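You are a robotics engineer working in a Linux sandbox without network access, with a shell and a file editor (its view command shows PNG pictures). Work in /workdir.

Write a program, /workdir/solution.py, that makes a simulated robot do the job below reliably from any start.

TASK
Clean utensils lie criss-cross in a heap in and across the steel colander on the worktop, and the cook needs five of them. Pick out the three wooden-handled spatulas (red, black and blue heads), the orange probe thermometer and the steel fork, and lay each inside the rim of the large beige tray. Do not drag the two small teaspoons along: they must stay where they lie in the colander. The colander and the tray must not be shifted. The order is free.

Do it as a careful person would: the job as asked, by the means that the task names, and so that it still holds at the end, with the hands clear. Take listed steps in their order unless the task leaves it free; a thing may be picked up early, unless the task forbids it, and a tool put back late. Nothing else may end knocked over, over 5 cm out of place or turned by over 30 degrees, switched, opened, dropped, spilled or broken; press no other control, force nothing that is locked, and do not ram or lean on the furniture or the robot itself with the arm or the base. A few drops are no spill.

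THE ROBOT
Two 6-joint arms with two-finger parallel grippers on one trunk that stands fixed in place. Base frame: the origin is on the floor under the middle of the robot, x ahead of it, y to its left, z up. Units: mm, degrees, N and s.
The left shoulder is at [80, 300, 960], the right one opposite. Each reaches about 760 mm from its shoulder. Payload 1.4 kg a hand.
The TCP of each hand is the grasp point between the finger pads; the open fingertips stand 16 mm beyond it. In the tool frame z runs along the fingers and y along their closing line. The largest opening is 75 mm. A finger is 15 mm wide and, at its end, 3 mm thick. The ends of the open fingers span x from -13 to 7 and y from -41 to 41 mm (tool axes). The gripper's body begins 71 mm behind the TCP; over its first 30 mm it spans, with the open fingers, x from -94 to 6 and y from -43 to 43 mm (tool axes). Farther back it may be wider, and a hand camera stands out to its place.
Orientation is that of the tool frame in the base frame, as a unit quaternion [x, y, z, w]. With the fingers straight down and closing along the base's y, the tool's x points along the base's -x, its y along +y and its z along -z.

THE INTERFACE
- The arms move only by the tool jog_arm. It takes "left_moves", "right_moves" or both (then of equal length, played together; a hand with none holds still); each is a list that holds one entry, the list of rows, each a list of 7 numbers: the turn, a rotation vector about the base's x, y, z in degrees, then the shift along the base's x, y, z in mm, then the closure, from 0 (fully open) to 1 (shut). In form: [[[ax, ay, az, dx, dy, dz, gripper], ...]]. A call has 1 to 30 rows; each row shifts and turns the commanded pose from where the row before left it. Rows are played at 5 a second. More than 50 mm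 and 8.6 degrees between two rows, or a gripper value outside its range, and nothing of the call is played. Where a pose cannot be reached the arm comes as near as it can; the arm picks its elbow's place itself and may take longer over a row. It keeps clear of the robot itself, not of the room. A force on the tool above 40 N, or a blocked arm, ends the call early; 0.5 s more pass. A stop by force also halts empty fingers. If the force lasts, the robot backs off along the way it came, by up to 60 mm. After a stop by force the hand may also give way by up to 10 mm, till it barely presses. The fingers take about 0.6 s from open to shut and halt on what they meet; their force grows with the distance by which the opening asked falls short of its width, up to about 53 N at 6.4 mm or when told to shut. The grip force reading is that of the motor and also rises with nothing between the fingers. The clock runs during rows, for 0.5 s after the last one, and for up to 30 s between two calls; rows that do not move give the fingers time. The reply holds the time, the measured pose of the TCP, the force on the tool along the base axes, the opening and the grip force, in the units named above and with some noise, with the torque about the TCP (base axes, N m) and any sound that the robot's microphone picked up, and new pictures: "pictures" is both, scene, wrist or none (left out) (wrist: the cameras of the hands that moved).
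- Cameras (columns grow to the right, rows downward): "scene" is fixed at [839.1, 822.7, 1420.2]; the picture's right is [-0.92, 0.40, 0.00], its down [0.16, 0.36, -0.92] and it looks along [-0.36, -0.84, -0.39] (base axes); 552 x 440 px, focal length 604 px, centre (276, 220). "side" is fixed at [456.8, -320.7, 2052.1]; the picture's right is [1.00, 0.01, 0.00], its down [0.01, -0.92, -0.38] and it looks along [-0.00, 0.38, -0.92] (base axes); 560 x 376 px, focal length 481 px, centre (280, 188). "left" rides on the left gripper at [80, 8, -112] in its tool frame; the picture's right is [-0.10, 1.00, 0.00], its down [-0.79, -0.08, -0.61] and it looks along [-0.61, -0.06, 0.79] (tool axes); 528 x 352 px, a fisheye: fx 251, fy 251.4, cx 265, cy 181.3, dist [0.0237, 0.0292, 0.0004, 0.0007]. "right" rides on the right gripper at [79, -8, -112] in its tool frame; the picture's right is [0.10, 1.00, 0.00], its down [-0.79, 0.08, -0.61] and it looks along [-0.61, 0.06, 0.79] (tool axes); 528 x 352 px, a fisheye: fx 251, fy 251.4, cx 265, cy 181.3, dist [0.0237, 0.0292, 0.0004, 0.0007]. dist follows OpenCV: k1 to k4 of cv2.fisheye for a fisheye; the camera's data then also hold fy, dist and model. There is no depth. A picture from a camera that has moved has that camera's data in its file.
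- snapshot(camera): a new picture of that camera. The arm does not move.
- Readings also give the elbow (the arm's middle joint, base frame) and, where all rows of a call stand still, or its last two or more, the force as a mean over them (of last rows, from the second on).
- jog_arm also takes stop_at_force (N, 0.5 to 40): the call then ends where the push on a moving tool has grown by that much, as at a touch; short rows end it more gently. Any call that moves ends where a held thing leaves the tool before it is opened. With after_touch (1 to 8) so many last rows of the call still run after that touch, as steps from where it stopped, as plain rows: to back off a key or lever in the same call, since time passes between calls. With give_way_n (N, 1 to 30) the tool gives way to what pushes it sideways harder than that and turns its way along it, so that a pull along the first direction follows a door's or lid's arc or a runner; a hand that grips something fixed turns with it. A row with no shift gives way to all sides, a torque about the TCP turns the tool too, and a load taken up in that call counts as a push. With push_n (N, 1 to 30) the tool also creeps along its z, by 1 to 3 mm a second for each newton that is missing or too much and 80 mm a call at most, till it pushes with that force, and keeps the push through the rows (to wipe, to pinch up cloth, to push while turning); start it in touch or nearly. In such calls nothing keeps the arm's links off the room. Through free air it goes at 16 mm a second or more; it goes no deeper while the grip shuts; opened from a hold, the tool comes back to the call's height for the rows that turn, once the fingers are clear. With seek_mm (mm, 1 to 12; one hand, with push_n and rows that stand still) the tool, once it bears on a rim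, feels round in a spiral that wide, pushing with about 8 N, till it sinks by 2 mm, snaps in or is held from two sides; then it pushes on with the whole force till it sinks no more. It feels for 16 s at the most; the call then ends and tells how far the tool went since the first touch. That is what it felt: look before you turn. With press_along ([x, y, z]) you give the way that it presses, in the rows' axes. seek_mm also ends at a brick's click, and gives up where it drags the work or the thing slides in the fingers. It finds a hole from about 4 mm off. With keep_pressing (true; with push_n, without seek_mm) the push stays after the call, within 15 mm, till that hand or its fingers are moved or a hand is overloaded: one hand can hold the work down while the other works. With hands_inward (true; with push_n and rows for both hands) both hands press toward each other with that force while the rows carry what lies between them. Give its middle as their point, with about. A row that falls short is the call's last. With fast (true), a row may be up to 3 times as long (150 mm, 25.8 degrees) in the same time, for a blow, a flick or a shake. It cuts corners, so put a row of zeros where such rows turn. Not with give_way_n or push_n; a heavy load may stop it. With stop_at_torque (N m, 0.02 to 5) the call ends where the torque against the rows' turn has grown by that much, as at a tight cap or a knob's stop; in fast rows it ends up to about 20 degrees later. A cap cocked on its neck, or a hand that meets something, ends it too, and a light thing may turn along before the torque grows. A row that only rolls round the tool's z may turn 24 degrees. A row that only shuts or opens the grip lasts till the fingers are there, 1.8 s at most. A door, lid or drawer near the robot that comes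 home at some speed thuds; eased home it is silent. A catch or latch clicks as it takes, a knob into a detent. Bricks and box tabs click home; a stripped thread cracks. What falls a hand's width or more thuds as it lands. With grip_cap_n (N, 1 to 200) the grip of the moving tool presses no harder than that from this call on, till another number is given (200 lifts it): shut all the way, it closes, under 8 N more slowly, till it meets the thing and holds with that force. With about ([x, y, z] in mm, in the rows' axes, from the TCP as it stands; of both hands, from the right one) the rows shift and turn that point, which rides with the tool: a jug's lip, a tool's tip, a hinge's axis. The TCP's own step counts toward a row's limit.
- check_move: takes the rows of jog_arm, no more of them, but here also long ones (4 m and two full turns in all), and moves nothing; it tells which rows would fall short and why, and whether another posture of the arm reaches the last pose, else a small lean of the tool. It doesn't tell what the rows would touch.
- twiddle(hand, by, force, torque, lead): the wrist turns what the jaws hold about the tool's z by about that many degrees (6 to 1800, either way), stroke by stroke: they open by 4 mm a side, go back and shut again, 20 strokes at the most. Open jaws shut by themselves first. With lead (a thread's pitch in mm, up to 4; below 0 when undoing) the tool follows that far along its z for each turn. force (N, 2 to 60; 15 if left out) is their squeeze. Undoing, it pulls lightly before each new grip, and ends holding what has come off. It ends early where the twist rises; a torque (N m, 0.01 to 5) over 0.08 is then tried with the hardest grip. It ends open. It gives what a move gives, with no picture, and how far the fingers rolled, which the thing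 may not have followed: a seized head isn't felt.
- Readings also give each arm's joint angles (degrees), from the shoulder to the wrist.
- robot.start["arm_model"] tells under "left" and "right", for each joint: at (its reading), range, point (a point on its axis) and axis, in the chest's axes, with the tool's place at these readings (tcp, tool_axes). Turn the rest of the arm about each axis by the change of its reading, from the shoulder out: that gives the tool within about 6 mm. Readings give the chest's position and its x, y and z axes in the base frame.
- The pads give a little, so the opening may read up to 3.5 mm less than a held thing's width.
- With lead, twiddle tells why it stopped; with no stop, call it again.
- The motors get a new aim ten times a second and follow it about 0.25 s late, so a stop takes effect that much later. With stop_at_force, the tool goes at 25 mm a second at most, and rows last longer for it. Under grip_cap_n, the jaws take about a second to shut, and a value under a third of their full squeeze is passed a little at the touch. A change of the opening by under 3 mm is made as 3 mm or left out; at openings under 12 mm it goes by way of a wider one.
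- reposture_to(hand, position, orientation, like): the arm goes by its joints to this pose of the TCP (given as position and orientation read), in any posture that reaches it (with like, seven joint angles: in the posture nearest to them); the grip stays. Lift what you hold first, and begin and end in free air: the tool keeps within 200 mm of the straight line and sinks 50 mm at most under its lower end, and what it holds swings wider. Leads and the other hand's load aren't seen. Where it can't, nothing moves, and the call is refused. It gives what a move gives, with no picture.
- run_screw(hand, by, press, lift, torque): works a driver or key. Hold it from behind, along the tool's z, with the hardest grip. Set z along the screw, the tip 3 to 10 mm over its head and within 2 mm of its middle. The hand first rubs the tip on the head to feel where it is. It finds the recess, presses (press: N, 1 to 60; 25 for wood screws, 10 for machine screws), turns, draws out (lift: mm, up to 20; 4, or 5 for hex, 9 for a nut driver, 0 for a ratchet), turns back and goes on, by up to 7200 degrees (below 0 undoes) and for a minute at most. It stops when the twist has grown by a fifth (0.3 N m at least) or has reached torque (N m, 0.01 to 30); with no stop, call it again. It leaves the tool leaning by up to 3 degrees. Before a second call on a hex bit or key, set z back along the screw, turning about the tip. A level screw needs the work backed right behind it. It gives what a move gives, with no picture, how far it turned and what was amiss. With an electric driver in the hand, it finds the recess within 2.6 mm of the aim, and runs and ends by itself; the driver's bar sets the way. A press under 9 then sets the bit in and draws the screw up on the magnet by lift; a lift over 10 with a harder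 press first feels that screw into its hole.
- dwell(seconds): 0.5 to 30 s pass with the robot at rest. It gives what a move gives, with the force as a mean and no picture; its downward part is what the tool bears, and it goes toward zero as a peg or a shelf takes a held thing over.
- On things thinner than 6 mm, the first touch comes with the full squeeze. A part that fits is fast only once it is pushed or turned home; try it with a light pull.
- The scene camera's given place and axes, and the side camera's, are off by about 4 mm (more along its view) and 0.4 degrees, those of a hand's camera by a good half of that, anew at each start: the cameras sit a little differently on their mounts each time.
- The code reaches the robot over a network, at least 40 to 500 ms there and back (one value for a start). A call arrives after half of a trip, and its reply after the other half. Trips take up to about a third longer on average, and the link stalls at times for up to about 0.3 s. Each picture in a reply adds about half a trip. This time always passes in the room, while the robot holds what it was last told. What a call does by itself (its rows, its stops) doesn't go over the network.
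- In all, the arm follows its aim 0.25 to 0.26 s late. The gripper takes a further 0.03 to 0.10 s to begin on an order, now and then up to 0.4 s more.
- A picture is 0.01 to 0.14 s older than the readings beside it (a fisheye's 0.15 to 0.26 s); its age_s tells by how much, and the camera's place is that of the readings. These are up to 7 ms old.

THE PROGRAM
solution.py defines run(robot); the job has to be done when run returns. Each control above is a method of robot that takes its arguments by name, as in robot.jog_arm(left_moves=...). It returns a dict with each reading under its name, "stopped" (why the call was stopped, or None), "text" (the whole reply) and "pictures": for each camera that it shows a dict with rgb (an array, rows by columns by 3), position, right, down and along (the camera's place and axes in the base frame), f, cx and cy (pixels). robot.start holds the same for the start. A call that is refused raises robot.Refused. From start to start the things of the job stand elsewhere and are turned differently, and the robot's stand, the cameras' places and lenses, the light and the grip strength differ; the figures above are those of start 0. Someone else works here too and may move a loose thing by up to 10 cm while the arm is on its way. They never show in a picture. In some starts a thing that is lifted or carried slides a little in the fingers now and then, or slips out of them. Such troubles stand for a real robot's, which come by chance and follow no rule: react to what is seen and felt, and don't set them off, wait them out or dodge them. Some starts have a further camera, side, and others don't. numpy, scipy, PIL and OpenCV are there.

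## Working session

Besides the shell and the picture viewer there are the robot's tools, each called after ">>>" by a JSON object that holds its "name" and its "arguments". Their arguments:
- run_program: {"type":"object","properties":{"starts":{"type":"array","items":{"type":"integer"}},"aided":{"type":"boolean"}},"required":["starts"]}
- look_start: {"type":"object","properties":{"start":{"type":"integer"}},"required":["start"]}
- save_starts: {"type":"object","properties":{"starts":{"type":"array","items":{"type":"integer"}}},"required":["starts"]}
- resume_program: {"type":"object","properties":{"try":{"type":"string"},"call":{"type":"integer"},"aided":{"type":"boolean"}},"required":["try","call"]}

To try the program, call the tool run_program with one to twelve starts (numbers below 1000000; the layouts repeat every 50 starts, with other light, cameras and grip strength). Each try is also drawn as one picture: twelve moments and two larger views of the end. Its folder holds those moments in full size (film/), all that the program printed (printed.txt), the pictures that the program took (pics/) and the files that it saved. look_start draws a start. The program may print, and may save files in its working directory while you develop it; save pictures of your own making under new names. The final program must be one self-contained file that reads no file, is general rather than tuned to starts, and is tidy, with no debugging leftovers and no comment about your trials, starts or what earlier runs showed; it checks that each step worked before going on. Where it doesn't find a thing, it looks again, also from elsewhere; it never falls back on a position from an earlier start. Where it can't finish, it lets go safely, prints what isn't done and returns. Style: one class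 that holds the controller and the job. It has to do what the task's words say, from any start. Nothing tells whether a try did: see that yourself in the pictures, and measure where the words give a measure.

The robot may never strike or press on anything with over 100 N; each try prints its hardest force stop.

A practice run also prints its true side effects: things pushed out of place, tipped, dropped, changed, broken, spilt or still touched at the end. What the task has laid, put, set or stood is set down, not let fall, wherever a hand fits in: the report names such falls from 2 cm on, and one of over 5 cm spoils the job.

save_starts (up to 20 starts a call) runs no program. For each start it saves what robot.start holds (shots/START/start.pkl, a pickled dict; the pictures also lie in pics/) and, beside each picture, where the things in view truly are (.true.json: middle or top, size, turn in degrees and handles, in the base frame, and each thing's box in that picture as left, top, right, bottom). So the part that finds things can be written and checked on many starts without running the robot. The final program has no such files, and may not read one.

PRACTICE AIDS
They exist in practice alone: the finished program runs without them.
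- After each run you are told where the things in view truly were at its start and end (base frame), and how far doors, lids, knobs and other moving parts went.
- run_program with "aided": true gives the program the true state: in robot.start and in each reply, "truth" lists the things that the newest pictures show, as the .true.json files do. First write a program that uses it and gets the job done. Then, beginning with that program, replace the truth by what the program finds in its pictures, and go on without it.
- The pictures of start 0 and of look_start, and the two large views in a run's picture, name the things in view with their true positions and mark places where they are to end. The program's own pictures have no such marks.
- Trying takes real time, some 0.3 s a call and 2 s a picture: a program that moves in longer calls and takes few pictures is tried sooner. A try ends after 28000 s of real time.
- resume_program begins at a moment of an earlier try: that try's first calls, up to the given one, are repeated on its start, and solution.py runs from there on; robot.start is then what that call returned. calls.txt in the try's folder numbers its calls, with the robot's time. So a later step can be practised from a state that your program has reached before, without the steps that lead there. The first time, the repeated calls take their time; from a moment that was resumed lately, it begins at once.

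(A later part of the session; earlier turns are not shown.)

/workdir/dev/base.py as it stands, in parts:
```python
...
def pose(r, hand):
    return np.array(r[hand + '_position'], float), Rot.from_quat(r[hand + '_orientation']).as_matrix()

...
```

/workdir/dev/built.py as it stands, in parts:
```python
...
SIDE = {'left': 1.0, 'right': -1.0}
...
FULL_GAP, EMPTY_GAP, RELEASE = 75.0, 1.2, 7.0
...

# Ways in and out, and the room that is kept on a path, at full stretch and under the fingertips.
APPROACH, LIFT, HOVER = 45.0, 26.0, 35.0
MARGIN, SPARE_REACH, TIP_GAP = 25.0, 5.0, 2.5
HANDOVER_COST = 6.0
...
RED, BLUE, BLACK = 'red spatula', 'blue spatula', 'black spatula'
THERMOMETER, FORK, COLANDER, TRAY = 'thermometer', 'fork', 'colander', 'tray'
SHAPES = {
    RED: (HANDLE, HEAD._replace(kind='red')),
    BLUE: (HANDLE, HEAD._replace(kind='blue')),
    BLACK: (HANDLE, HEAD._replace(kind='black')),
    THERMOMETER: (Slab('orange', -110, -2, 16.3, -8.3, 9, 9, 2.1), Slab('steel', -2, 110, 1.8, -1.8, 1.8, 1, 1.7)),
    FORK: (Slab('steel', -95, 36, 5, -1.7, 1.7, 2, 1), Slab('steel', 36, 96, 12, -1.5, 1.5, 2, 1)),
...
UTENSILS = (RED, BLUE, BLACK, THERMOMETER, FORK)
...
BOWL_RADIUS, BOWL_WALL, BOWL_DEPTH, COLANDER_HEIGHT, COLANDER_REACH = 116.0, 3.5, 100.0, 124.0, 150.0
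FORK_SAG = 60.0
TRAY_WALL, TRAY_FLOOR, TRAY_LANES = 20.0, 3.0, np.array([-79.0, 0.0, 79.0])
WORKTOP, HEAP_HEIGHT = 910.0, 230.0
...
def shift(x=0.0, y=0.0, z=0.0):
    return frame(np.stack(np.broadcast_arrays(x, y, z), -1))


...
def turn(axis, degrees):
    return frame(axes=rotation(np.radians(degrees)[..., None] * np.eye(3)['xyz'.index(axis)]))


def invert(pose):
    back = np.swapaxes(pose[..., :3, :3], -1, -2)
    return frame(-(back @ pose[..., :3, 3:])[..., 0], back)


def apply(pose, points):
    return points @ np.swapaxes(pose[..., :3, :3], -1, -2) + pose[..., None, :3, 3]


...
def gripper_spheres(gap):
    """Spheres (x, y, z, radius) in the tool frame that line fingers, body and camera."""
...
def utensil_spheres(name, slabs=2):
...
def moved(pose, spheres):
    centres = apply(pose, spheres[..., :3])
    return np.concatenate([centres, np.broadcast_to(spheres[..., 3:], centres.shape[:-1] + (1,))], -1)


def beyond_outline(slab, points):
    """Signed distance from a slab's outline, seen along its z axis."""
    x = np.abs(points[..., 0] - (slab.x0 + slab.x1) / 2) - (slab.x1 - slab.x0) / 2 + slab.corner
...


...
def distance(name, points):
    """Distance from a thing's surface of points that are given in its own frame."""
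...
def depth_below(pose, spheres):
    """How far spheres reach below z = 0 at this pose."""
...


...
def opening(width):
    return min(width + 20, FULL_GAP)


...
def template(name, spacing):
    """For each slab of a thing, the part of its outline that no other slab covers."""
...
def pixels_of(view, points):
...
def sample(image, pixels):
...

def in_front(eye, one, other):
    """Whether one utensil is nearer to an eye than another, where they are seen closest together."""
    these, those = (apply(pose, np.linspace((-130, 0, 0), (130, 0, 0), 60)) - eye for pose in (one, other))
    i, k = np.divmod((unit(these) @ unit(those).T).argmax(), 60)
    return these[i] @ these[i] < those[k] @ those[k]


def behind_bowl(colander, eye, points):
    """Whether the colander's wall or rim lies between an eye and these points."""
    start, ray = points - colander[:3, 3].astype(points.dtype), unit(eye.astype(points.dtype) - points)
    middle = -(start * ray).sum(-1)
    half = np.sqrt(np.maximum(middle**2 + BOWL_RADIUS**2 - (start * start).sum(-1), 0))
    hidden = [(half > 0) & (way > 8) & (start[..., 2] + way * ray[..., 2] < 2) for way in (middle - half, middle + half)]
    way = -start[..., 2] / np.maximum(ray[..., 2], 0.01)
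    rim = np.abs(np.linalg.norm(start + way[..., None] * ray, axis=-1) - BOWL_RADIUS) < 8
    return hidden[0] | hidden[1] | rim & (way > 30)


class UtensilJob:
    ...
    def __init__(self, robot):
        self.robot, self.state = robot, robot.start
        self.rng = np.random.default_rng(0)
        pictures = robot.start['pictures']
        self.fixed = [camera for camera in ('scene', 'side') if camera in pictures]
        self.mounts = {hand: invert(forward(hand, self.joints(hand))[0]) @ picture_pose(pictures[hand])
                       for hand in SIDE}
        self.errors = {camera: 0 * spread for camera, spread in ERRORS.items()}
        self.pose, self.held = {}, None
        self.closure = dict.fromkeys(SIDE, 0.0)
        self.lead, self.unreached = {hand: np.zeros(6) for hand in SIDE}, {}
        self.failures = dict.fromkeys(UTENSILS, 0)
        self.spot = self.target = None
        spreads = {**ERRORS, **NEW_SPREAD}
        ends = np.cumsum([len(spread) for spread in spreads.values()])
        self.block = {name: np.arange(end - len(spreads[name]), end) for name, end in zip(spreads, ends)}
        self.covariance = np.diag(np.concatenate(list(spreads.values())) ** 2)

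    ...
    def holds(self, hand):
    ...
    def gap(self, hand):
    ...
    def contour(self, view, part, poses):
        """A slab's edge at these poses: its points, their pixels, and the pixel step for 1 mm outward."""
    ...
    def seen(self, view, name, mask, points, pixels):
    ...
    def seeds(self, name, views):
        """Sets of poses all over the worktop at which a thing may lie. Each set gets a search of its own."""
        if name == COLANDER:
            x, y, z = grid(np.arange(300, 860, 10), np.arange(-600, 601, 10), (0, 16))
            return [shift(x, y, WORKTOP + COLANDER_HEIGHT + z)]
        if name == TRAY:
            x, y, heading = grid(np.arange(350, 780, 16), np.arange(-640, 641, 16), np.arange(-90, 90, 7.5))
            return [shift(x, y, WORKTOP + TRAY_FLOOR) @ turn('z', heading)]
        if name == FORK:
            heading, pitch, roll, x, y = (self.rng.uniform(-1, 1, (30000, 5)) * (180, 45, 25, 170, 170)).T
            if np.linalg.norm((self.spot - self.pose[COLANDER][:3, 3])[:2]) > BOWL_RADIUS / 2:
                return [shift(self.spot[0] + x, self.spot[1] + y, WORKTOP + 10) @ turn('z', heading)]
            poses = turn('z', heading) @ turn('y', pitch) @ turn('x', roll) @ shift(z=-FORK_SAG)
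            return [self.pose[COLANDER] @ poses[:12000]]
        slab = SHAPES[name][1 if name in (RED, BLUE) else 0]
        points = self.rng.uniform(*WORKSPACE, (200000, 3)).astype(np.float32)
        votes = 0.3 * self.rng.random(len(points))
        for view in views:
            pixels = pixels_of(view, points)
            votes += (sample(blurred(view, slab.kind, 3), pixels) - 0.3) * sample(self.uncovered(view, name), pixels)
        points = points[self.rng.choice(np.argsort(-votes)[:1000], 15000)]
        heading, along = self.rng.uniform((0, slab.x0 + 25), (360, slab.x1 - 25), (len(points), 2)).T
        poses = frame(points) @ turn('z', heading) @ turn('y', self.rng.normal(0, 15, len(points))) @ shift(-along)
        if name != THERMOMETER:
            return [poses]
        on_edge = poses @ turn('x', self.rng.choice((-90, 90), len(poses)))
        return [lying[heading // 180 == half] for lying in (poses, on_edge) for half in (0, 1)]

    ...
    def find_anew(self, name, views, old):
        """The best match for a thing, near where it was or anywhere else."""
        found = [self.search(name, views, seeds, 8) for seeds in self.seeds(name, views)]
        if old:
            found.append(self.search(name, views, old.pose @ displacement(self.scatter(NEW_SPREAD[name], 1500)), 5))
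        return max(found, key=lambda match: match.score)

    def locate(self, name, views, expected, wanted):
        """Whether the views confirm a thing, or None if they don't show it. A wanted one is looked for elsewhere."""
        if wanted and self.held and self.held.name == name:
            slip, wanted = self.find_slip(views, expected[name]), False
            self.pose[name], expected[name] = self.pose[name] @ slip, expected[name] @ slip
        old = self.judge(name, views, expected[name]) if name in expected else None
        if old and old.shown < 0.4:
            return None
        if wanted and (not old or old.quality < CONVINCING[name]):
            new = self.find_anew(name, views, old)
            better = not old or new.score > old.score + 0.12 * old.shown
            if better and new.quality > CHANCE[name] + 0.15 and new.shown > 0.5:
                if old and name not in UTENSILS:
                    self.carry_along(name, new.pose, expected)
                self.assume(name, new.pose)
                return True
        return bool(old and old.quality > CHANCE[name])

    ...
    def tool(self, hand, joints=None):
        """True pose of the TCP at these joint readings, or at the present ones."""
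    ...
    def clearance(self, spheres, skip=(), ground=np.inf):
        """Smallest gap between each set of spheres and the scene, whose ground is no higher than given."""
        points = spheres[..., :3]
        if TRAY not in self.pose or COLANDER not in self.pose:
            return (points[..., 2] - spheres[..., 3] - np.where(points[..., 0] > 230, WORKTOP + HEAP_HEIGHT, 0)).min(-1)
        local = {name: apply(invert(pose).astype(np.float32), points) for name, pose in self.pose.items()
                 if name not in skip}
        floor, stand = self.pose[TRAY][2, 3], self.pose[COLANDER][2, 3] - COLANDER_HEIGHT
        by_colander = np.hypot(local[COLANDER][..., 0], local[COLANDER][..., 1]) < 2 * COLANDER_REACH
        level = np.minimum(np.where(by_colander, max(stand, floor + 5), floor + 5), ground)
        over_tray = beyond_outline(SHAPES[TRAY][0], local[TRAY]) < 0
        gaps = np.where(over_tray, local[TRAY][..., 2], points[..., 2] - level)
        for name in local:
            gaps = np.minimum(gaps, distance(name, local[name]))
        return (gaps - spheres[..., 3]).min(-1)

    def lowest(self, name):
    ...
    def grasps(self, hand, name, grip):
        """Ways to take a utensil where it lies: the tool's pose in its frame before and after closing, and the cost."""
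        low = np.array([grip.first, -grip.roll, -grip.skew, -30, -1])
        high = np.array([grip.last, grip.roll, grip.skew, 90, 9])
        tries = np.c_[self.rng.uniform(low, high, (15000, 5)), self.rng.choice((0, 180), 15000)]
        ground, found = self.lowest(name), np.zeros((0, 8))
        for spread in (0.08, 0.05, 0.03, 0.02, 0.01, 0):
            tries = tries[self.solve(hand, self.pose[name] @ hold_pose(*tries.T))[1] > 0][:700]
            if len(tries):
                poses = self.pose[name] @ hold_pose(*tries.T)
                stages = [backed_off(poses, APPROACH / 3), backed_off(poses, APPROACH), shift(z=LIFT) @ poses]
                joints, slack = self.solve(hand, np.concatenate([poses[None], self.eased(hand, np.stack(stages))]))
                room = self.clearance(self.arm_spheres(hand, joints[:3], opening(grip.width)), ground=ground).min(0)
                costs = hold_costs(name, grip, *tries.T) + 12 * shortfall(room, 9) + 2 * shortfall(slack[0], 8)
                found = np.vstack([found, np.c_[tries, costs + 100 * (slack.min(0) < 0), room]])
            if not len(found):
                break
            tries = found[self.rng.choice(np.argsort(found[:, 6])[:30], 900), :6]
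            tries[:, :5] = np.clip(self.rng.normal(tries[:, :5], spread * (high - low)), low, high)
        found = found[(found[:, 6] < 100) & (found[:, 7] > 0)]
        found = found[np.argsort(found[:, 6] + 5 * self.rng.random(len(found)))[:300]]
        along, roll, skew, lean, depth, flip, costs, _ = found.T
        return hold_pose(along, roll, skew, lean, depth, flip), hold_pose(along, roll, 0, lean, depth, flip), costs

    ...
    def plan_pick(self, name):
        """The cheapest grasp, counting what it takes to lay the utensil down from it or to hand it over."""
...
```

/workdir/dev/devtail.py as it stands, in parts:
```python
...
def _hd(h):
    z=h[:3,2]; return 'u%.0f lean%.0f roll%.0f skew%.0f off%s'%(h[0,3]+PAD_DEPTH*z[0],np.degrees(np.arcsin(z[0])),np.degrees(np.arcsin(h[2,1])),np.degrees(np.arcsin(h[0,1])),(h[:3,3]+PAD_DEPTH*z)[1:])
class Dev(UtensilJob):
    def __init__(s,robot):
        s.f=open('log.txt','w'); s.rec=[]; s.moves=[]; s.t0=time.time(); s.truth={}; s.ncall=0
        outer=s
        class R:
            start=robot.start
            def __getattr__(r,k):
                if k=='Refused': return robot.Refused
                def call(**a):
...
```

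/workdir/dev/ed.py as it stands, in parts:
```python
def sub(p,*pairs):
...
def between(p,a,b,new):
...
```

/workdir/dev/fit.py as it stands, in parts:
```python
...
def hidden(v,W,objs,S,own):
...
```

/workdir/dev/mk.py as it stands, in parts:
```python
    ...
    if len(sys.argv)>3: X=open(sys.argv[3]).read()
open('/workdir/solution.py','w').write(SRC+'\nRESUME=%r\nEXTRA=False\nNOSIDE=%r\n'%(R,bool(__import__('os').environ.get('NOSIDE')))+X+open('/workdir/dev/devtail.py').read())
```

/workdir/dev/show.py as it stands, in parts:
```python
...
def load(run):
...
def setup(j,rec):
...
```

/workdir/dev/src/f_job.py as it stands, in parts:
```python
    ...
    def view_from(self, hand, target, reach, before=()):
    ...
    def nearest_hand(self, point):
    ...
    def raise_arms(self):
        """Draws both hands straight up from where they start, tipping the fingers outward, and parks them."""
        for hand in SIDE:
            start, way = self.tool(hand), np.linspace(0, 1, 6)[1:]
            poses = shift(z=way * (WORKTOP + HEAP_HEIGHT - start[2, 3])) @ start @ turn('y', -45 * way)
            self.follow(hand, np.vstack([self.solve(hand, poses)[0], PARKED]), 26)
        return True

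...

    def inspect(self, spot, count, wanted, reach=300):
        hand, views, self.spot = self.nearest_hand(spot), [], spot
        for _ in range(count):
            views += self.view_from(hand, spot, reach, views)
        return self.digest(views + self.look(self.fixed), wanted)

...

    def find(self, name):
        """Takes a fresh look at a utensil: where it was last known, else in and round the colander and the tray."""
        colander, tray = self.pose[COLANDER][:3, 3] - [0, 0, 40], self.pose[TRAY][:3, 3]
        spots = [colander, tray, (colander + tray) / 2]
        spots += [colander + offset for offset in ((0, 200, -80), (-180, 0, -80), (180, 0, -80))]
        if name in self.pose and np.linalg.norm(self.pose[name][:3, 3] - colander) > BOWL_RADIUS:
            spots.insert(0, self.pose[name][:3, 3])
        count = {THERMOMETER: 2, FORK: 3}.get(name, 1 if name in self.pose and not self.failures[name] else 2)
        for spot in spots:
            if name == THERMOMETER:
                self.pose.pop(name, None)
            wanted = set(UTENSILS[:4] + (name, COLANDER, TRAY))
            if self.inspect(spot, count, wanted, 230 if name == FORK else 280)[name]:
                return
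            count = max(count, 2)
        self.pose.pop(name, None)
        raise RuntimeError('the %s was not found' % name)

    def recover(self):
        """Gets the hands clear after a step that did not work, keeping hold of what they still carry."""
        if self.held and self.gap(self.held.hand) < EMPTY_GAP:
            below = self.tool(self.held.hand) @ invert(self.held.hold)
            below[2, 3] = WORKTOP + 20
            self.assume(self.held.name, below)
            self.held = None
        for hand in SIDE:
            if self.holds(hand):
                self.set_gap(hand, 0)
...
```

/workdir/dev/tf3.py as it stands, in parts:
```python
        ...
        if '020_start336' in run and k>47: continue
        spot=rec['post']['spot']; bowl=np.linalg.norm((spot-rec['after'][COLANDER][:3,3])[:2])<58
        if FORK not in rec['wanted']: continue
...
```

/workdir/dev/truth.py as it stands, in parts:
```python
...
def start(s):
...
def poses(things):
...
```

```bash
cd /workdir/dev; sed -i "s/        spot=rec\['post'\]\['spot'\]; bowl/        if FORK not in rec['wanted']: continue\n        spot=rec['post']['spot']; bowl/" tf3.py; R=($(cd /workdir/runs; ls -d 018* 016*));
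(OMP_NUM_THREADS=1 python tf3.py fa.pkl ${R[@]:0:8} > o1.txt 2>&1 &); sleep 2; time OMP_NUM_THREADS=1 python tf3.py fc.pkl ${R[@]:8} > o2.txt 2>&1; sleep 15; tail -n 7 o1.txt; cat o2.txt; ls -la f?.pkl
```

```text
016_start147 36 False True [1.35 0.82 2.51] 11
016_start73 29 True True [1.63 0.8  3.2 ] 3
016_start73 35 False False [1.05 0.95 1.49] 240
016_start95 31 True True [1.49 0.78 3.04] 3
016_start95 37 False True [1.33 0.79 2.61] 9
016_start98 28 True True [1.78 0.84 3.26] 2
016_start98 34 False False [1.24 0.85 2.14] 19
018_start300 30 True True [1.45 0.8  2.85] 4
018_start300 36 False True [1.43 0.87 2.42] 10
018_start301 26 True True [0.89 0.65 2.58] 6
018_start301 36 False True [1.38 0.82 2.55] 4
018_start302 26 True True [1.21 0.71 2.9 ] 1
018_start302 32 False True [1.2 0.9 1.9] 3
018_start303 3 True False [0.57 0.86 0.94] 17
018_start303 28 True True [1.11 0.63 3.27] 6
018_start303 34 False True [1.41 0.83 2.59] 5
018_start305 26 True True [1.01 0.65 2.92] 6
018_start305 32 False True [1.56 0.85 2.76] 6
018_start306 26 True True [1.78 0.91 2.87] 1
018_start306 32 False True [1.22 0.71 2.86] 4
018_start307 30 True True [0.99 0.65 2.74] 3
018_start307 36 False True [1.21 0.77 2.45] 7
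018_start309 26 True True [1.76 0.84 3.25] 2
018_start309 32 False False [1.3  0.88 2.14] 19
-rw-r--r-- 1 agent agent 11782578 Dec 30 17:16 fa.pkl
-rw-r--r-- 1 agent agent 27099535 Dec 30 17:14 fb.pkl
-rw-r--r-- 1 agent agent 11929903 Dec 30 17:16 fc.pkl
real	1m10.582s
user	1m5.046s
sys	0m0.876s
```

```bash
cd /workdir/dev; cat > tf4.py <<'EOF'
import pickle,numpy as np,cv2
D=sum([pickle.load(open(f,'rb')) for f in ('fa.pkl','fb.pkl','fc.pkl')],[])
rows=[]
def strip(d):
    ims=[]
    for im,vis,r in d[5][:3]:
        a=(255*(im[...,::-1]/255)**.7*(.5+.5*vis[...,None])).astype(np.uint8); ims.append(a)
    ims+=[ims[0]*0]*(3-len(ims)); a=np.hstack(ims); cv2.putText(a,'%s %d %.2f'%(d[0][-3:],d[1],d[4][0]),(2,10),0,.35,(0,255,255),1); return a
if __name__=='__main__':
    cols=[]
    for bowl,true in ((True,True),(False,True)):
        S=[d for d in D if d[2]==bowl and d[3]==true]; print(bowl,true,len(S)); S=sorted(S,key=lambda d:d[4][0])[:16]; cols.append(np.vstack([strip(d) for d in S]))
    cv2.imwrite('v.png',np.hstack(cols))
    cols=[]
    for bowl,true in ((True,False),(False,False)):
        S=[d for d in D if d[2]==bowl and d[3]==true]; print(bowl,true,len(S)); S=sorted(S,key=lambda d:-d[4][0])[:16]; cols.append(np.vstack([strip(d) for d in S]))
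    cv2.imwrite('v2.png',np.hstack(cols))
EOF
python tf4.py
```

```text
True True 35
False True 23
True False 37
False False 38
```

View /workdir/dev/v.png

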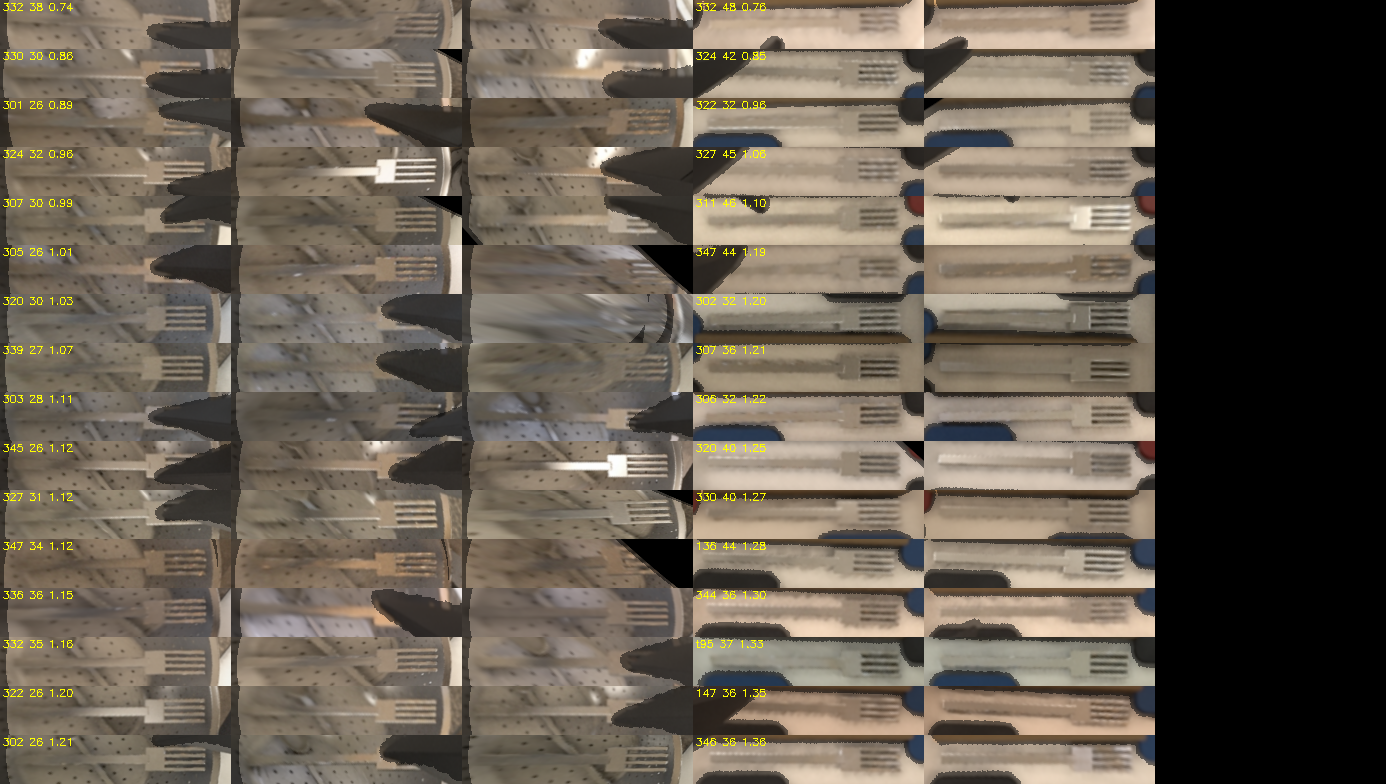

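View /workdir/dev/v2.png

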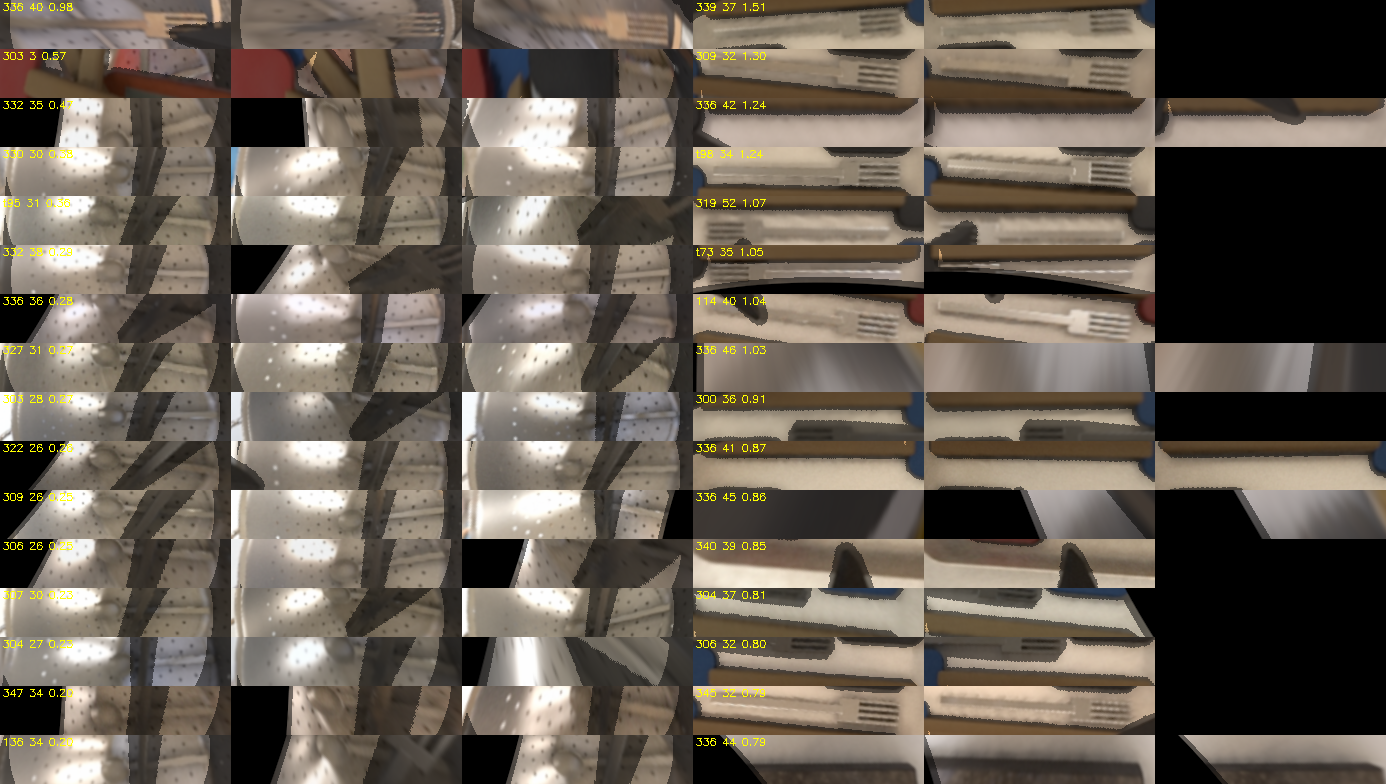

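```bash
cd /workdir/dev; cat > tf5.py <<'EOF'
from tf4 import *
np.set_printoptions(precision=2,suppress=True,linewidth=200)
def prof(p):
    im,vis,r=p; g=np.log(im.mean(-1)+8)[:,110+64:110+93]; v=vis[:,110+64:110+93]
    return g.mean(1),v.mean(1)
P=[prof(p) for d in D if d[3] for p in d[5]]; P=np.array([a-a[12:37].mean() for a,v in P if v[12:37].min()>.9]); print(len(P)); print(np.c_[np.arange(-24,25),P.mean(0)][10:39].T)
def stripes(d,per=6.3):
    out=[]
    for p in d[5]:
        g,v=prof(p); y=np.arange(-24,25.)
        if v[14:35].mean()<.7: out.append(np.nan); continue
        best=0
        for s in np.arange(-2,2.1,.5):
            I=lambda a:np.interp(np.array(a)*per+s,y,g)
            t,gp=I([-1.5,-.5,.5,1.5]),I([-1,0,1]); c=np.r_[t[:-1]-gp,t[1:]-gp]
            best=max(best,np.sort(c)[0],np.sort(-c)[0])
        out.append(best)
    return np.array(out)
for bowl in (True,False):
  for true in (True,False):
    S=[d for d in D if d[2]==bowl and d[3]==true]; r=[(np.nanmax(np.r_[0,stripes(d)]),d) for d in S]; r.sort(key=lambda a:a[0]*(1 if true else -1))
    print(bowl,true,' '.join('%s/%d:%.3f'%(d[0][-3:],d[1],s) for s,d in r[:18]))
EOF
python tf5.py
```

```text
107
[[-14.   -13.   -12.   -11.   -10.    -9.    -8.    -7.    -6.    -5.    -4.    -3.    -2.    -1.     0.     1.     2.     3.     4.     5.     6.     7.     8.     9.    10.    11.    12.    13.
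   14.  ]
 [ -0.12  -0.06   0.07   0.17   0.16   0.02  -0.15  -0.24  -0.16   0.01   0.15   0.14  -0.01  -0.19  -0.25  -0.15   0.05   0.17   0.13  -0.03  -0.2   -0.24  -0.1    0.1    0.22   0.22   0.11   0.
   -0.05]]
True True 301/26:0.231 303/28:0.281 111/33:0.351 304/27:0.351 305/26:0.368 332/38:0.390 330/30:0.438 347/34:0.453 320/30:0.486 306/26:0.497 119/37:0.498 309/26:0.521 319/38:0.547 332/35:0.553 336/36:0.586 322/26:0.596 344/26:0.601 t95/31:0.612
True False 336/40:0.323 111/33:0.000 114/30:0.000 119/37:0.000 119/40:0.000 136/34:0.000 147/26:0.000 t73/29:0.000 t95/31:0.000 t98/28:0.000 311/36:0.000 320/30:0.000 322/26:0.000 324/32:0.000 327/31:0.000 327/35:0.000 332/35:0.000 332/38:0.000
False True t95/37:0.000 301/36:0.105 332/48:0.112 347/44:0.231 346/36:0.236 111/43:0.266 300/36:0.291 344/36:0.297 330/40:0.321 119/54:0.327 304/37:0.333 303/34:0.333 320/40:0.333 327/45:0.344 311/46:0.399 322/32:0.404 324/42:0.429 147/36:0.466
False False t98/34:0.474 345/32:0.382 309/32:0.252 339/37:0.203 111/43:0.000 114/40:0.000 119/54:0.000 136/44:0.000 147/36:0.000 t73/35:0.000 t95/37:0.000 311/46:0.000 320/40:0.000 322/32:0.000 324/42:0.000 327/45:0.000 332/48:0.000 347/44:0.000
```

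```bash
cd /workdir/dev; cp -r src src_021; cat ed.py; cat > p1.py <<'EOF'
from ed import *
sub('a',("FORK_SAG = 60.0\n","FORK_SAG, TINE_PITCH = 60.0, 6.7\n"))
sub('ba',("def in_front(eye, one, other):",'''def shows_tines(view, pose):
    """Whether a view has the stripes of four tines at this pose of the fork. Other long edges have none."""
    x, y, offset = np.meshgrid(np.arange(64, 93, 2), np.linspace(-1.5, 1.5, 7), np.linspace(-2, 2, 9), indexing='ij')
    points = apply(pose, np.stack([x, TINE_PITCH * y + offset, 0 * x], -1))
    brightness = np.log(sample(view.image, pixels_of(view, points)).mean((0, -1)) + 8)
    steps = np.diff(brightness, axis=0).T * (1, -1, 1, -1, 1, -1)
    return np.min([steps, -steps], -1).max() > 0.05


def in_front(eye, one, other):'''))
sub('c',("""                return [shift(self.spot[0] + x, self.spot[1] + y, WORKTOP + 10) @ turn('z', heading)]
""","""                poses = shift(self.spot[0] + x, self.spot[1] + y, WORKTOP + 10) @ turn('z', heading)
                return [poses[(heading // 90 == k) & (x * side > 0)] for k in range(-2, 2) for side in (1, -1)]
"""),
("""        return max(found, key=lambda match: match.score)
""","""        if name == FORK:
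            found = [match for match in found if any(shows_tines(view, match.pose) for view in views)]
        return max(found, key=lambda match: match.score, default=None)
"""),
("""            better = not old or new.score > old.score + 0.12 * old.shown
""","""            better = new and (not old or new.score > old.score + 0.12 * old.shown)
"""))
sub('bb',("self.spot = self.target = None","self.spot = self.target = self.dropped = None"))
sub('f',("""    def inspect(self, spot, count, wanted, reach=300):
        hand, views, self.spot = self.nearest_hand(spot), [], spot
        for _ in range(count):
            views += self.view_from(hand, spot, reach, views)
""","""    def inspect(self, spot, count, wanted, reach=300, doubted=None):
        \"\"\"Looks at a spot from so many sides. A doubted thing is sought as if it had never been seen.\"\"\"
        hand, views, self.spot = self.nearest_hand(spot), [], spot
        for _ in range(count):
            views += self.view_from(hand, spot, reach, views)
        self.pose.pop(doubted, None)
"""))
between('f',"    def find(self, name):","        for hand in SIDE:\n            if self.holds(hand):",'''    def find(self, name):
        """Takes a fresh look at a utensil: where it was last known, else in and round the colander and the tray."""
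        colander, tray = self.pose[COLANDER][:3, 3] - [0, 0, 40], self.pose[TRAY][:3, 3]
        spots = [colander, tray, (colander + tray) / 2]
        spots += [colander + offset for offset in ((0, 200, -80), (-180, 0, -80), (0, -200, -80), (180, 0, -80))]
        trusted = self.failures[name] % 3 < 2
        last = self.pose[name][:3, 3] if name in self.pose else self.dropped
        if last is not None and np.linalg.norm((last - colander)[:2]) > BOWL_RADIUS:
            spots.insert(0 if trusted else 1, last)
        count = {THERMOMETER: 2, FORK: 3}.get(name, 1 if name in self.pose and not self.failures[name] else 2)
        wanted, reach = set(UTENSILS[:4] + (name, COLANDER, TRAY)), 230 if name == FORK else 280
        for spot in spots:
            if self.inspect(spot, count, wanted, reach, None if trusted and name != THERMOMETER else name)[name]:
                aside = np.linalg.norm(self.pose[name][:3, 3] - spot) > 150
                if not aside or self.inspect(self.pose[name][:3, 3], count, wanted, reach)[name]:
                    return
            count, trusted = max(count, 2), False
        self.pose.pop(name, None)
        raise RuntimeError('the %s was not found' % name)

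    def recover(self):
        """Gets the hands clear after a step that did not work, keeping hold of what they still carry."""
        if self.held and self.gap(self.held.hand) < EMPTY_GAP:
            self.dropped = np.r_[(self.tool(self.held.hand) @ invert(self.held.hold))[:2, 3], WORKTOP + 20]
            self.pose.pop(self.held.name)
            self.held = None
''')
sub('d',("""        level = np.minimum(np.where(by_colander, max(stand, floor + 5), floor + 5), ground)
""","""        level = np.where(by_colander, max(stand, floor + 5), floor + 5)
"""),("""        gaps = np.where(over_tray, local[TRAY][..., 2], points[..., 2] - level)
""","""        gaps = np.maximum(np.where(over_tray, local[TRAY][..., 2], points[..., 2] - level), points[..., 2] - ground)
"""),
('''        """Ways to take a utensil where it lies: the tool's pose in its frame before and after closing, and the cost."""
        low = np.array([grip.first, -grip.roll, -grip.skew, -30, -1])
        high = np.array([grip.last, grip.roll, grip.skew, 90, 9])
''','''        """Ways to take a utensil where it lies: the tool's pose in its frame before and after closing, and the cost.

        One that has come to lie on the worktop is taken with the very fingertips, which may touch the top."""
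        ground, found = self.lowest(name) - TIP_PRESS, np.zeros((0, 8))
        low = np.array([grip.first, -grip.roll, -grip.skew, -30, -1])
        high = np.array([grip.last, grip.roll, grip.skew, 90, 13 if ground < self.pose[TRAY][2, 3] + 15 else 9])
'''),("        ground, found = self.lowest(name), np.zeros((0, 8))\n",""))
sub('a',("""# Ways in and out, and the room that is kept on a path, at full stretch and under the fingertips.
""","""# Ways in and out, the room that is kept on a path, at full stretch and under the fingertips, and how far
# the tips may be sent beyond a top on which they have to bear.
"""),("MARGIN, SPARE_REACH, TIP_GAP = 25.0, 5.0, 2.5","MARGIN, SPARE_REACH, TIP_GAP, TIP_PRESS = 25.0, 5.0, 2.5, 5.0"))
EOF
python p1.py; awk 'length>120' src/*.py; sed -n '/def find(self/,/def left_over/p' src/f_job.py | tail -22
```

```text
def sub(p,*pairs):
    p=p if p.endswith('.py') else __import__('glob').glob('/workdir/dev/src/%s_*.py'%p)[0]
    s=open(p).read()
    for a,b in pairs:
        assert s.count(a)==1,(p,s.count(a),a); s=s.replace(a,b)
    open(p,'w').write(s)
def between(p,a,b,new):
    p=p if p.endswith('.py') else __import__('glob').glob('/workdir/dev/src/%s_*.py'%p)[0]
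    s=open(p).read(); i=s.index(a); k=s.index(b,i) if b else len(s)
    open(p,'w').write(s[:i]+new+s[k:])
    hidden = [(half > 0) & (way > 8) & (start[..., 2] + way * ray[..., 2] < 2) for way in (middle - half, middle + half)]
                if not aside or self.inspect(self.pose[name][:3, 3], count, wanted, reach)[name]:
                    return
            count, trusted = max(count, 2), False
        self.pose.pop(name, None)
        raise RuntimeError('the %s was not found' % name)

    def recover(self):
        """Gets the hands clear after a step that did not work, keeping hold of what they still carry."""
        if self.held and self.gap(self.held.hand) < EMPTY_GAP:
            self.dropped = np.r_[(self.tool(self.held.hand) @ invert(self.held.hold))[:2, 3], WORKTOP + 20]
            self.pose.pop(self.held.name)
            self.held = None
        for hand in SIDE:
            if self.holds(hand):
                self.set_gap(hand, 0)
                continue
            if self.closure[hand] == 1:
                self.set_gap(hand, opening(self.gap(hand)))
            if self.room(hand, self.joints(hand)) < MARGIN - 5:
                self.glide(hand, backed_off(self.tool(hand), APPROACH / 1.5))

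    def left_over(self):
```

```bash
cd /workdir/dev; cat > p2.py <<'EOF'
from ed import *
sub('bb',("self.spot = self.target = self.dropped = None","self.spot = self.target = None"),("self.failures = dict.fromkeys(UTENSILS, 0)","self.failures, self.dropped = dict.fromkeys(UTENSILS, 0), {}"))
sub('f',("else self.dropped\n","else self.dropped.get(name)\n"),
("""            self.dropped = np.r_[(self.tool(self.held.hand) @ invert(self.held.hold))[:2, 3], WORKTOP + 20]
""","""            carried = self.tool(self.held.hand) @ invert(self.held.hold)
            self.dropped[self.held.name] = np.r_[carried[:2, 3], WORKTOP + 20]
"""))
sub('ba',("""    hidden = [(half > 0) & (way > 8) & (start[..., 2] + way * ray[..., 2] < 2) for way in (middle - half, middle + half)]
""","""    near, far = ((way > 8) & (start[..., 2] + way * ray[..., 2] < 2) for way in (middle - half, middle + half))
"""),("return hidden[0] | hidden[1] | rim & (way > 30)","return (half > 0) & (near | far) | rim & (way > 30)"))
EOF
python p2.py; awk 'length>120' src/*.py; cat > tf6.py <<'EOF'
from tf2 import *
for run in sys.argv[1:]:
    j,recs=load(run); out=[]
    for k,rec in enumerate(recs):
        n=len(''.join(v[0][0] for v in rec['views']).rstrip('s'))
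        if k<2 or n<2 or rec['held'] or FORK not in rec['wanted'] or '020_start336' in run and k>47: continue
        vs=setup(j,rec); j.spot=rec['post']['spot']; j.pose=dict(rec['after']); F=j.pose.pop(FORK,None)
        for v,P in zip(vs,rec['poses']): v.pose=P
        t=time.time(); m=j.find_anew(FORK,vs,None)
        out.append('%d:%s'%(k,'none' if m is None else 's%.2f q%.2f e%s'%(m.score,m.quality,F is not None and round(err(m.pose,F))))+' %.0fs'%(time.time()-t))
        if m is not None:
            for v in vs:
                _,px,st=j.contour(v,template(FORK,10)[0],m.pose); _,px2,st2=j.contour(v,template(FORK,10)[1],m.pose)
                if np.abs(px).max()<2000:
                    H=cv2.convexHull(np.vstack([px+6*st,px2+6*st2]).astype(np.int32)); cv2.fillConvexPoly(v.free,H,0); cv2.fillConvexPoly(v.image,H,(120,120,120))
            m=j.find_anew(FORK,vs,None)
            if m is not None: out.append('FALSE s%.2f q%.2f'%(m.score,m.quality))
    print(run[4:],' | '.join(out),flush=True)
EOF
python -c "import lib"; R=($(cd /workdir/runs; ls -d 018* 019* 020* ));
(OMP_NUM_THREADS=1 python tf6.py ${R[@]:0:12} > o1.txt 2>&1 &); sleep 2; time OMP_NUM_THREADS=1 python tf6.py ${R[@]:12} > o2.txt 2>&1; cat o1.txt o2.txt
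```

```text
start300 30:s1.45 q0.80 e4 2s | 36:s1.42 q0.87 e9 7s
start301 26:s0.89 q0.65 e6 2s | 36:s1.39 q0.82 e3 7s
start302 26:s1.21 q0.71 e1 2s | 32:s1.22 q0.91 e5 6s
start303 3:none 1s | 28:s1.11 q0.63 e6 2s | 34:s1.44 q0.83 e3 6s
start305 26:s1.01 q0.65 e6 1s | 32:s1.57 q0.87 e5 6s
start306 26:s1.78 q0.91 e1 2s | 32:s1.22 q0.71 e1 6s
start307 30:s0.99 q0.65 e3 2s | 36:s1.28 q0.80 e8 6s
start309 26:s1.76 q0.84 e2 1s | 32:s1.30 q0.88 e15 6s
start311 36:s1.25 q0.86 e3 1s | 46:s1.12 q0.96 e6 4s
start320 30:s1.03 q0.73 e2 1s | 40:s1.25 q0.83 e6 4s
start322 26:s1.20 q0.78 e4 1s | 32:s1.00 q0.83 e4 4s
start324 32:s0.96 q0.75 e7 1s | 42:s0.86 q0.87 e5 4s
start327 31:s1.12 q0.73 e7 1s | 35:s1.86 q0.96 e3 1s | 45:s1.08 q0.77 e5 5s
start332 35:s1.16 q0.73 e4 1s | 38:s0.74 q0.61 e12 1s | 48:s0.76 q0.69 e4 5s
start345 26:s1.12 q0.77 e3 1s | 32:s0.79 q0.80 e20 5s
start347 34:s1.12 q0.75 e7 1s | 44:s1.20 q0.84 e4 5s
start304 27:s1.45 q0.75 e4 1s | 37:s1.43 q0.79 e2 6s
start319 38:s1.75 q0.85 e1 1s | 52:s1.19 q0.74 e17 6s
start330 30:s0.86 q0.62 e7 2s | 40:s1.22 q0.89 e15 6s
start336 36:s1.15 q0.76 e7 2s | 40:s0.98 q0.67 e106 1s | 41:none 7s | 42:none 8s | 43:none 7s | 44:none 7s | 45:none 7s | 46:none 7s | 47:none 7s
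start339 27:s1.07 q0.63 e4 2s | 37:s1.51 q0.83 e23 6s
start340 30:s1.24 q0.72 e3 2s | 39:s0.83 q0.84 e4 6s
start344 26:s1.68 q0.83 e1 1s | 36:s1.16 q0.73 e18 6s
start346 26:s1.58 q0.77 e3 2s | 36:s1.38 q0.89 e3 6s
real	3m53.431s
user	3m47.135s
sys	0m1.638s
```

```bash
cd /workdir/dev; cat > p3.py <<'EOF'
from ed import *
between('c',"            if np.linalg.norm((self.spot - self.pose[COLANDER]","        slab = SHAPES[name][1 if name in (RED, BLUE) else 0]","""            sunk = self.pose[COLANDER] @ turn('z', heading) @ turn('y', pitch) @ turn('x', roll) @ shift(z=-FORK_SAG)
            if np.linalg.norm((self.spot - self.pose[COLANDER][:3, 3])[:2]) < BOWL_RADIUS / 2:
                return [sunk[:12000]]
            flat = shift(self.spot[0] + x, self.spot[1] + y, WORKTOP + 10) @ turn('z', heading)
            return [sunk[:12000]] + [flat[(heading // 90 == k) & (x * s > 0)] for k in range(-2, 2) for s in (1, -1)]
""")
EOF
python p3.py; awk 'length>120' src/*.py; cat > tflat.py <<'EOF'
from show import *
import re
src=open('devtail.py').read(); exec(src[src.index('def _hd'):src.index('class Dev')])
for run in sys.argv[1:]:
    j,recs=load(run); rec=recs[-1]; setup(j,rec); j.errors=rec['post']['errors']; base=dict(rec['after']); j.state=dict(j.state)
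    C,T=base[COLANDER][:3,3],base[TRAY][:3,3]; print(run,C,T); rng=np.random.default_rng(1)
    for name in (RED,THERMOMETER,FORK):
        for i in range(4):
            j.pose=dict(base); j.pose.pop(name)
            while True:
                a=rng.uniform(0,2*np.pi); P=shift(C[0]+200*np.cos(a),C[1]+200*np.sin(a),T[2]-3-SHAPES[name][0].z0)@turn('z',rng.uniform(0,360))
                sp=moved(shift(z=12)@P,utensil_spheres(name))
                if 400<P[0,3]<700 and j.clearance(sp)>2 and beyond_outline(SHAPES[TRAY][0],apply(invert(base[TRAY]),sp[:,:3])).min()>0: break
            j.pose[name]=P; j.target=name; t=time.time(); p=j.plan_pick(name)
            print(' ',name,P[:2,3].round(),'%.0f'%np.degrees(np.arctan2(P[1,0],P[0,0])),p and '%s cost %.1f %s tip %.1f'%(p.hand,p.cost,_hd(p.entry),-depth_below(shift(z=-(T[2]-3))@P@p.entry,gripper_spheres(opening(p.width)))),'%.0fs'%(time.time()-t),flush=True)
EOF
python tflat.py 018_start301 020_start346
```

```text
Still running in the background as job /tmp/bash_jobs.1000/7424a7b2880d (pid 8851).
```

```bash
J=/tmp/bash_jobs.1000/7424a7b2880d; cat $J/stdout $J/stderr; cat $J/rc 2>/dev/null; kill -- -$(cat $J/pid) 2>/dev/null; cd /workdir/dev; sed -n '/if name == FORK:/,/slab = SHAPES/p' src/c_see.py | head -12
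```

```text
        if name == FORK:
            heading, pitch, roll, x, y = (self.rng.uniform(-1, 1, (30000, 5)) * (180, 45, 25, 170, 170)).T
            sunk = self.pose[COLANDER] @ turn('z', heading) @ turn('y', pitch) @ turn('x', roll) @ shift(z=-FORK_SAG)
            if np.linalg.norm((self.spot - self.pose[COLANDER][:3, 3])[:2]) < BOWL_RADIUS / 2:
                return [sunk[:12000]]
            flat = shift(self.spot[0] + x, self.spot[1] + y, WORKTOP + 10) @ turn('z', heading)
            return [sunk[:12000]] + [flat[(heading // 90 == k) & (x * s > 0)] for k in range(-2, 2) for s in (1, -1)]
        slab = SHAPES[name][1 if name in (RED, BLUE) else 0]
        if name == FORK:
            found = [match for match in found if any(shows_tines(view, match.pose) for view in views)]
        return max(found, key=lambda match: match.score, default=None)
```

```bash
cd /workdir/dev; python - <<'EOF'
s=open('tflat.py').read()
s=s.replace("while True:","for _ in range(300):").replace("j.clearance(sp)>2 and ","distance(COLANDER,apply(invert(base[COLANDER]),sp[:,:3])).min()>15 and ")
open('tflat.py','w').write(s)
EOF
timeout 400 python -u tflat.py 018_start301 020_start346
```

```text
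018_start301 [ 605.19  156.37 1044.15] [ 450.15 -192.85  906.36]
  red spatula [529. 341.] 152 left cost 15.7 u46 lean-11 roll-0 skew-0 off[-0.01  4.44] tip -1.1 3s
  red spatula [540. 345.] 163 left cost 15.7 u46 lean-15 roll-0 skew-0 off[-0.    4.34] tip -1.3 2s
  red spatula [663. 348.] 94 None 0s
  red spatula [412. 105.] 100 left cost 14.2 u84 lean-30 roll0 skew0 off[-0.    5.27] tip 0.5 5s
  thermometer [406. 136.] 42 right cost 3.1 u-78 lean12 roll-0 skew0 off[0.   2.71] tip 0.4 3s
  thermometer [454.  26.] -30 left cost 8.4 u-73 lean20 roll0 skew0 off[-0.    3.25] tip 0.9 7s
  thermometer [412. 207.] 22 right cost 4.1 u-58 lean37 roll0 skew0 off[-0.    2.24] tip 0.2 3s
  thermometer [406. 143.] -89 left cost 7.7 u-61 lean19 roll-0 skew-0 off[-0.01  3.28] tip 1.3 4s
  fork [677. 343.] -71 None 1s
  fork [677. 343.] 29 None 1s
  fork [575. 354.] 3 left cost 18.6 u-63 lean17 roll-0 skew1 off[0.06 5.47] tip -3.5 2s
  fork [649. 352.] -130 None 1s
020_start346 [ 637.76  157.81 1046.37] [ 503.95 -191.16  909.26]
  red spatula [562. 343.] 152 left cost 17.4 u43 lean-16 roll0 skew-0 off[0.01 4.39] tip -1.2 3s
  red spatula [572. 347.] 163 left cost 16.9 u46 lean-19 roll-0 skew-0 off[-0.    4.22] tip -1.5 3s
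  red spatula [695. 349.] 94 None 0s
  red spatula [444. 107.] 100 left cost 14.3 u86 lean-28 roll-0 skew0 off[0.01 5.45] tip 0.5 5s
  thermometer [439. 138.] 42 right cost 3.6 u-72 lean19 roll-0 skew0 off[0.   3.14] tip 0.8 3s
  thermometer [486.  27.] -30 left cost 9.2 u-77 lean8 roll-1 skew0 off[0.04 2.74] tip 0.2 7s
  thermometer [444. 208.] 22 right cost 4.5 u-60 lean45 roll-0 skew0 off[0.   1.85] tip 0.2 5s
  thermometer [438. 144.] -89 left cost 7.3 u-76 lean14 roll-0 skew-0 off[-0.01  3.87] tip 1.9 3s
  fork [608. 356.] 3 left cost 18.8 u-35 lean33 roll-0 skew5 off[0.27 4.35] tip -4.5 2s
  fork [681. 353.] -130 None 1s
  fork [469.  51.] 9 right cost 16.0 u-72 lean15 roll-0 skew1 off[0.02 5.72] tip -3.2 7s
  fork [496. 299.] 114 left cost 17.1 u10 lean-30 roll0 skew-0 off[0.01 6.02] tip -2.1 3s
```

```bash
cd /workdir/dev; python show.py 018_start301 36:3; python mk.py 020_start336 39; tail -3 /workdir/runs/018_start301/calls.txt | cut -c1-100; grep 'D36' /workdir/runs/018_start301/log.txt
```

```text
resume at call 366
341 624.0 s snapshot
342 632.3 s jog_arm
343 634.0 s jog_arm
[341 1246] D36 rrss  col0.65/2.3 tra0.81/2.6 red0.82/2.6 blu0.82/3.0 bla0.84/3.4 the0.92/3.0 for0.71/2.3  
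```

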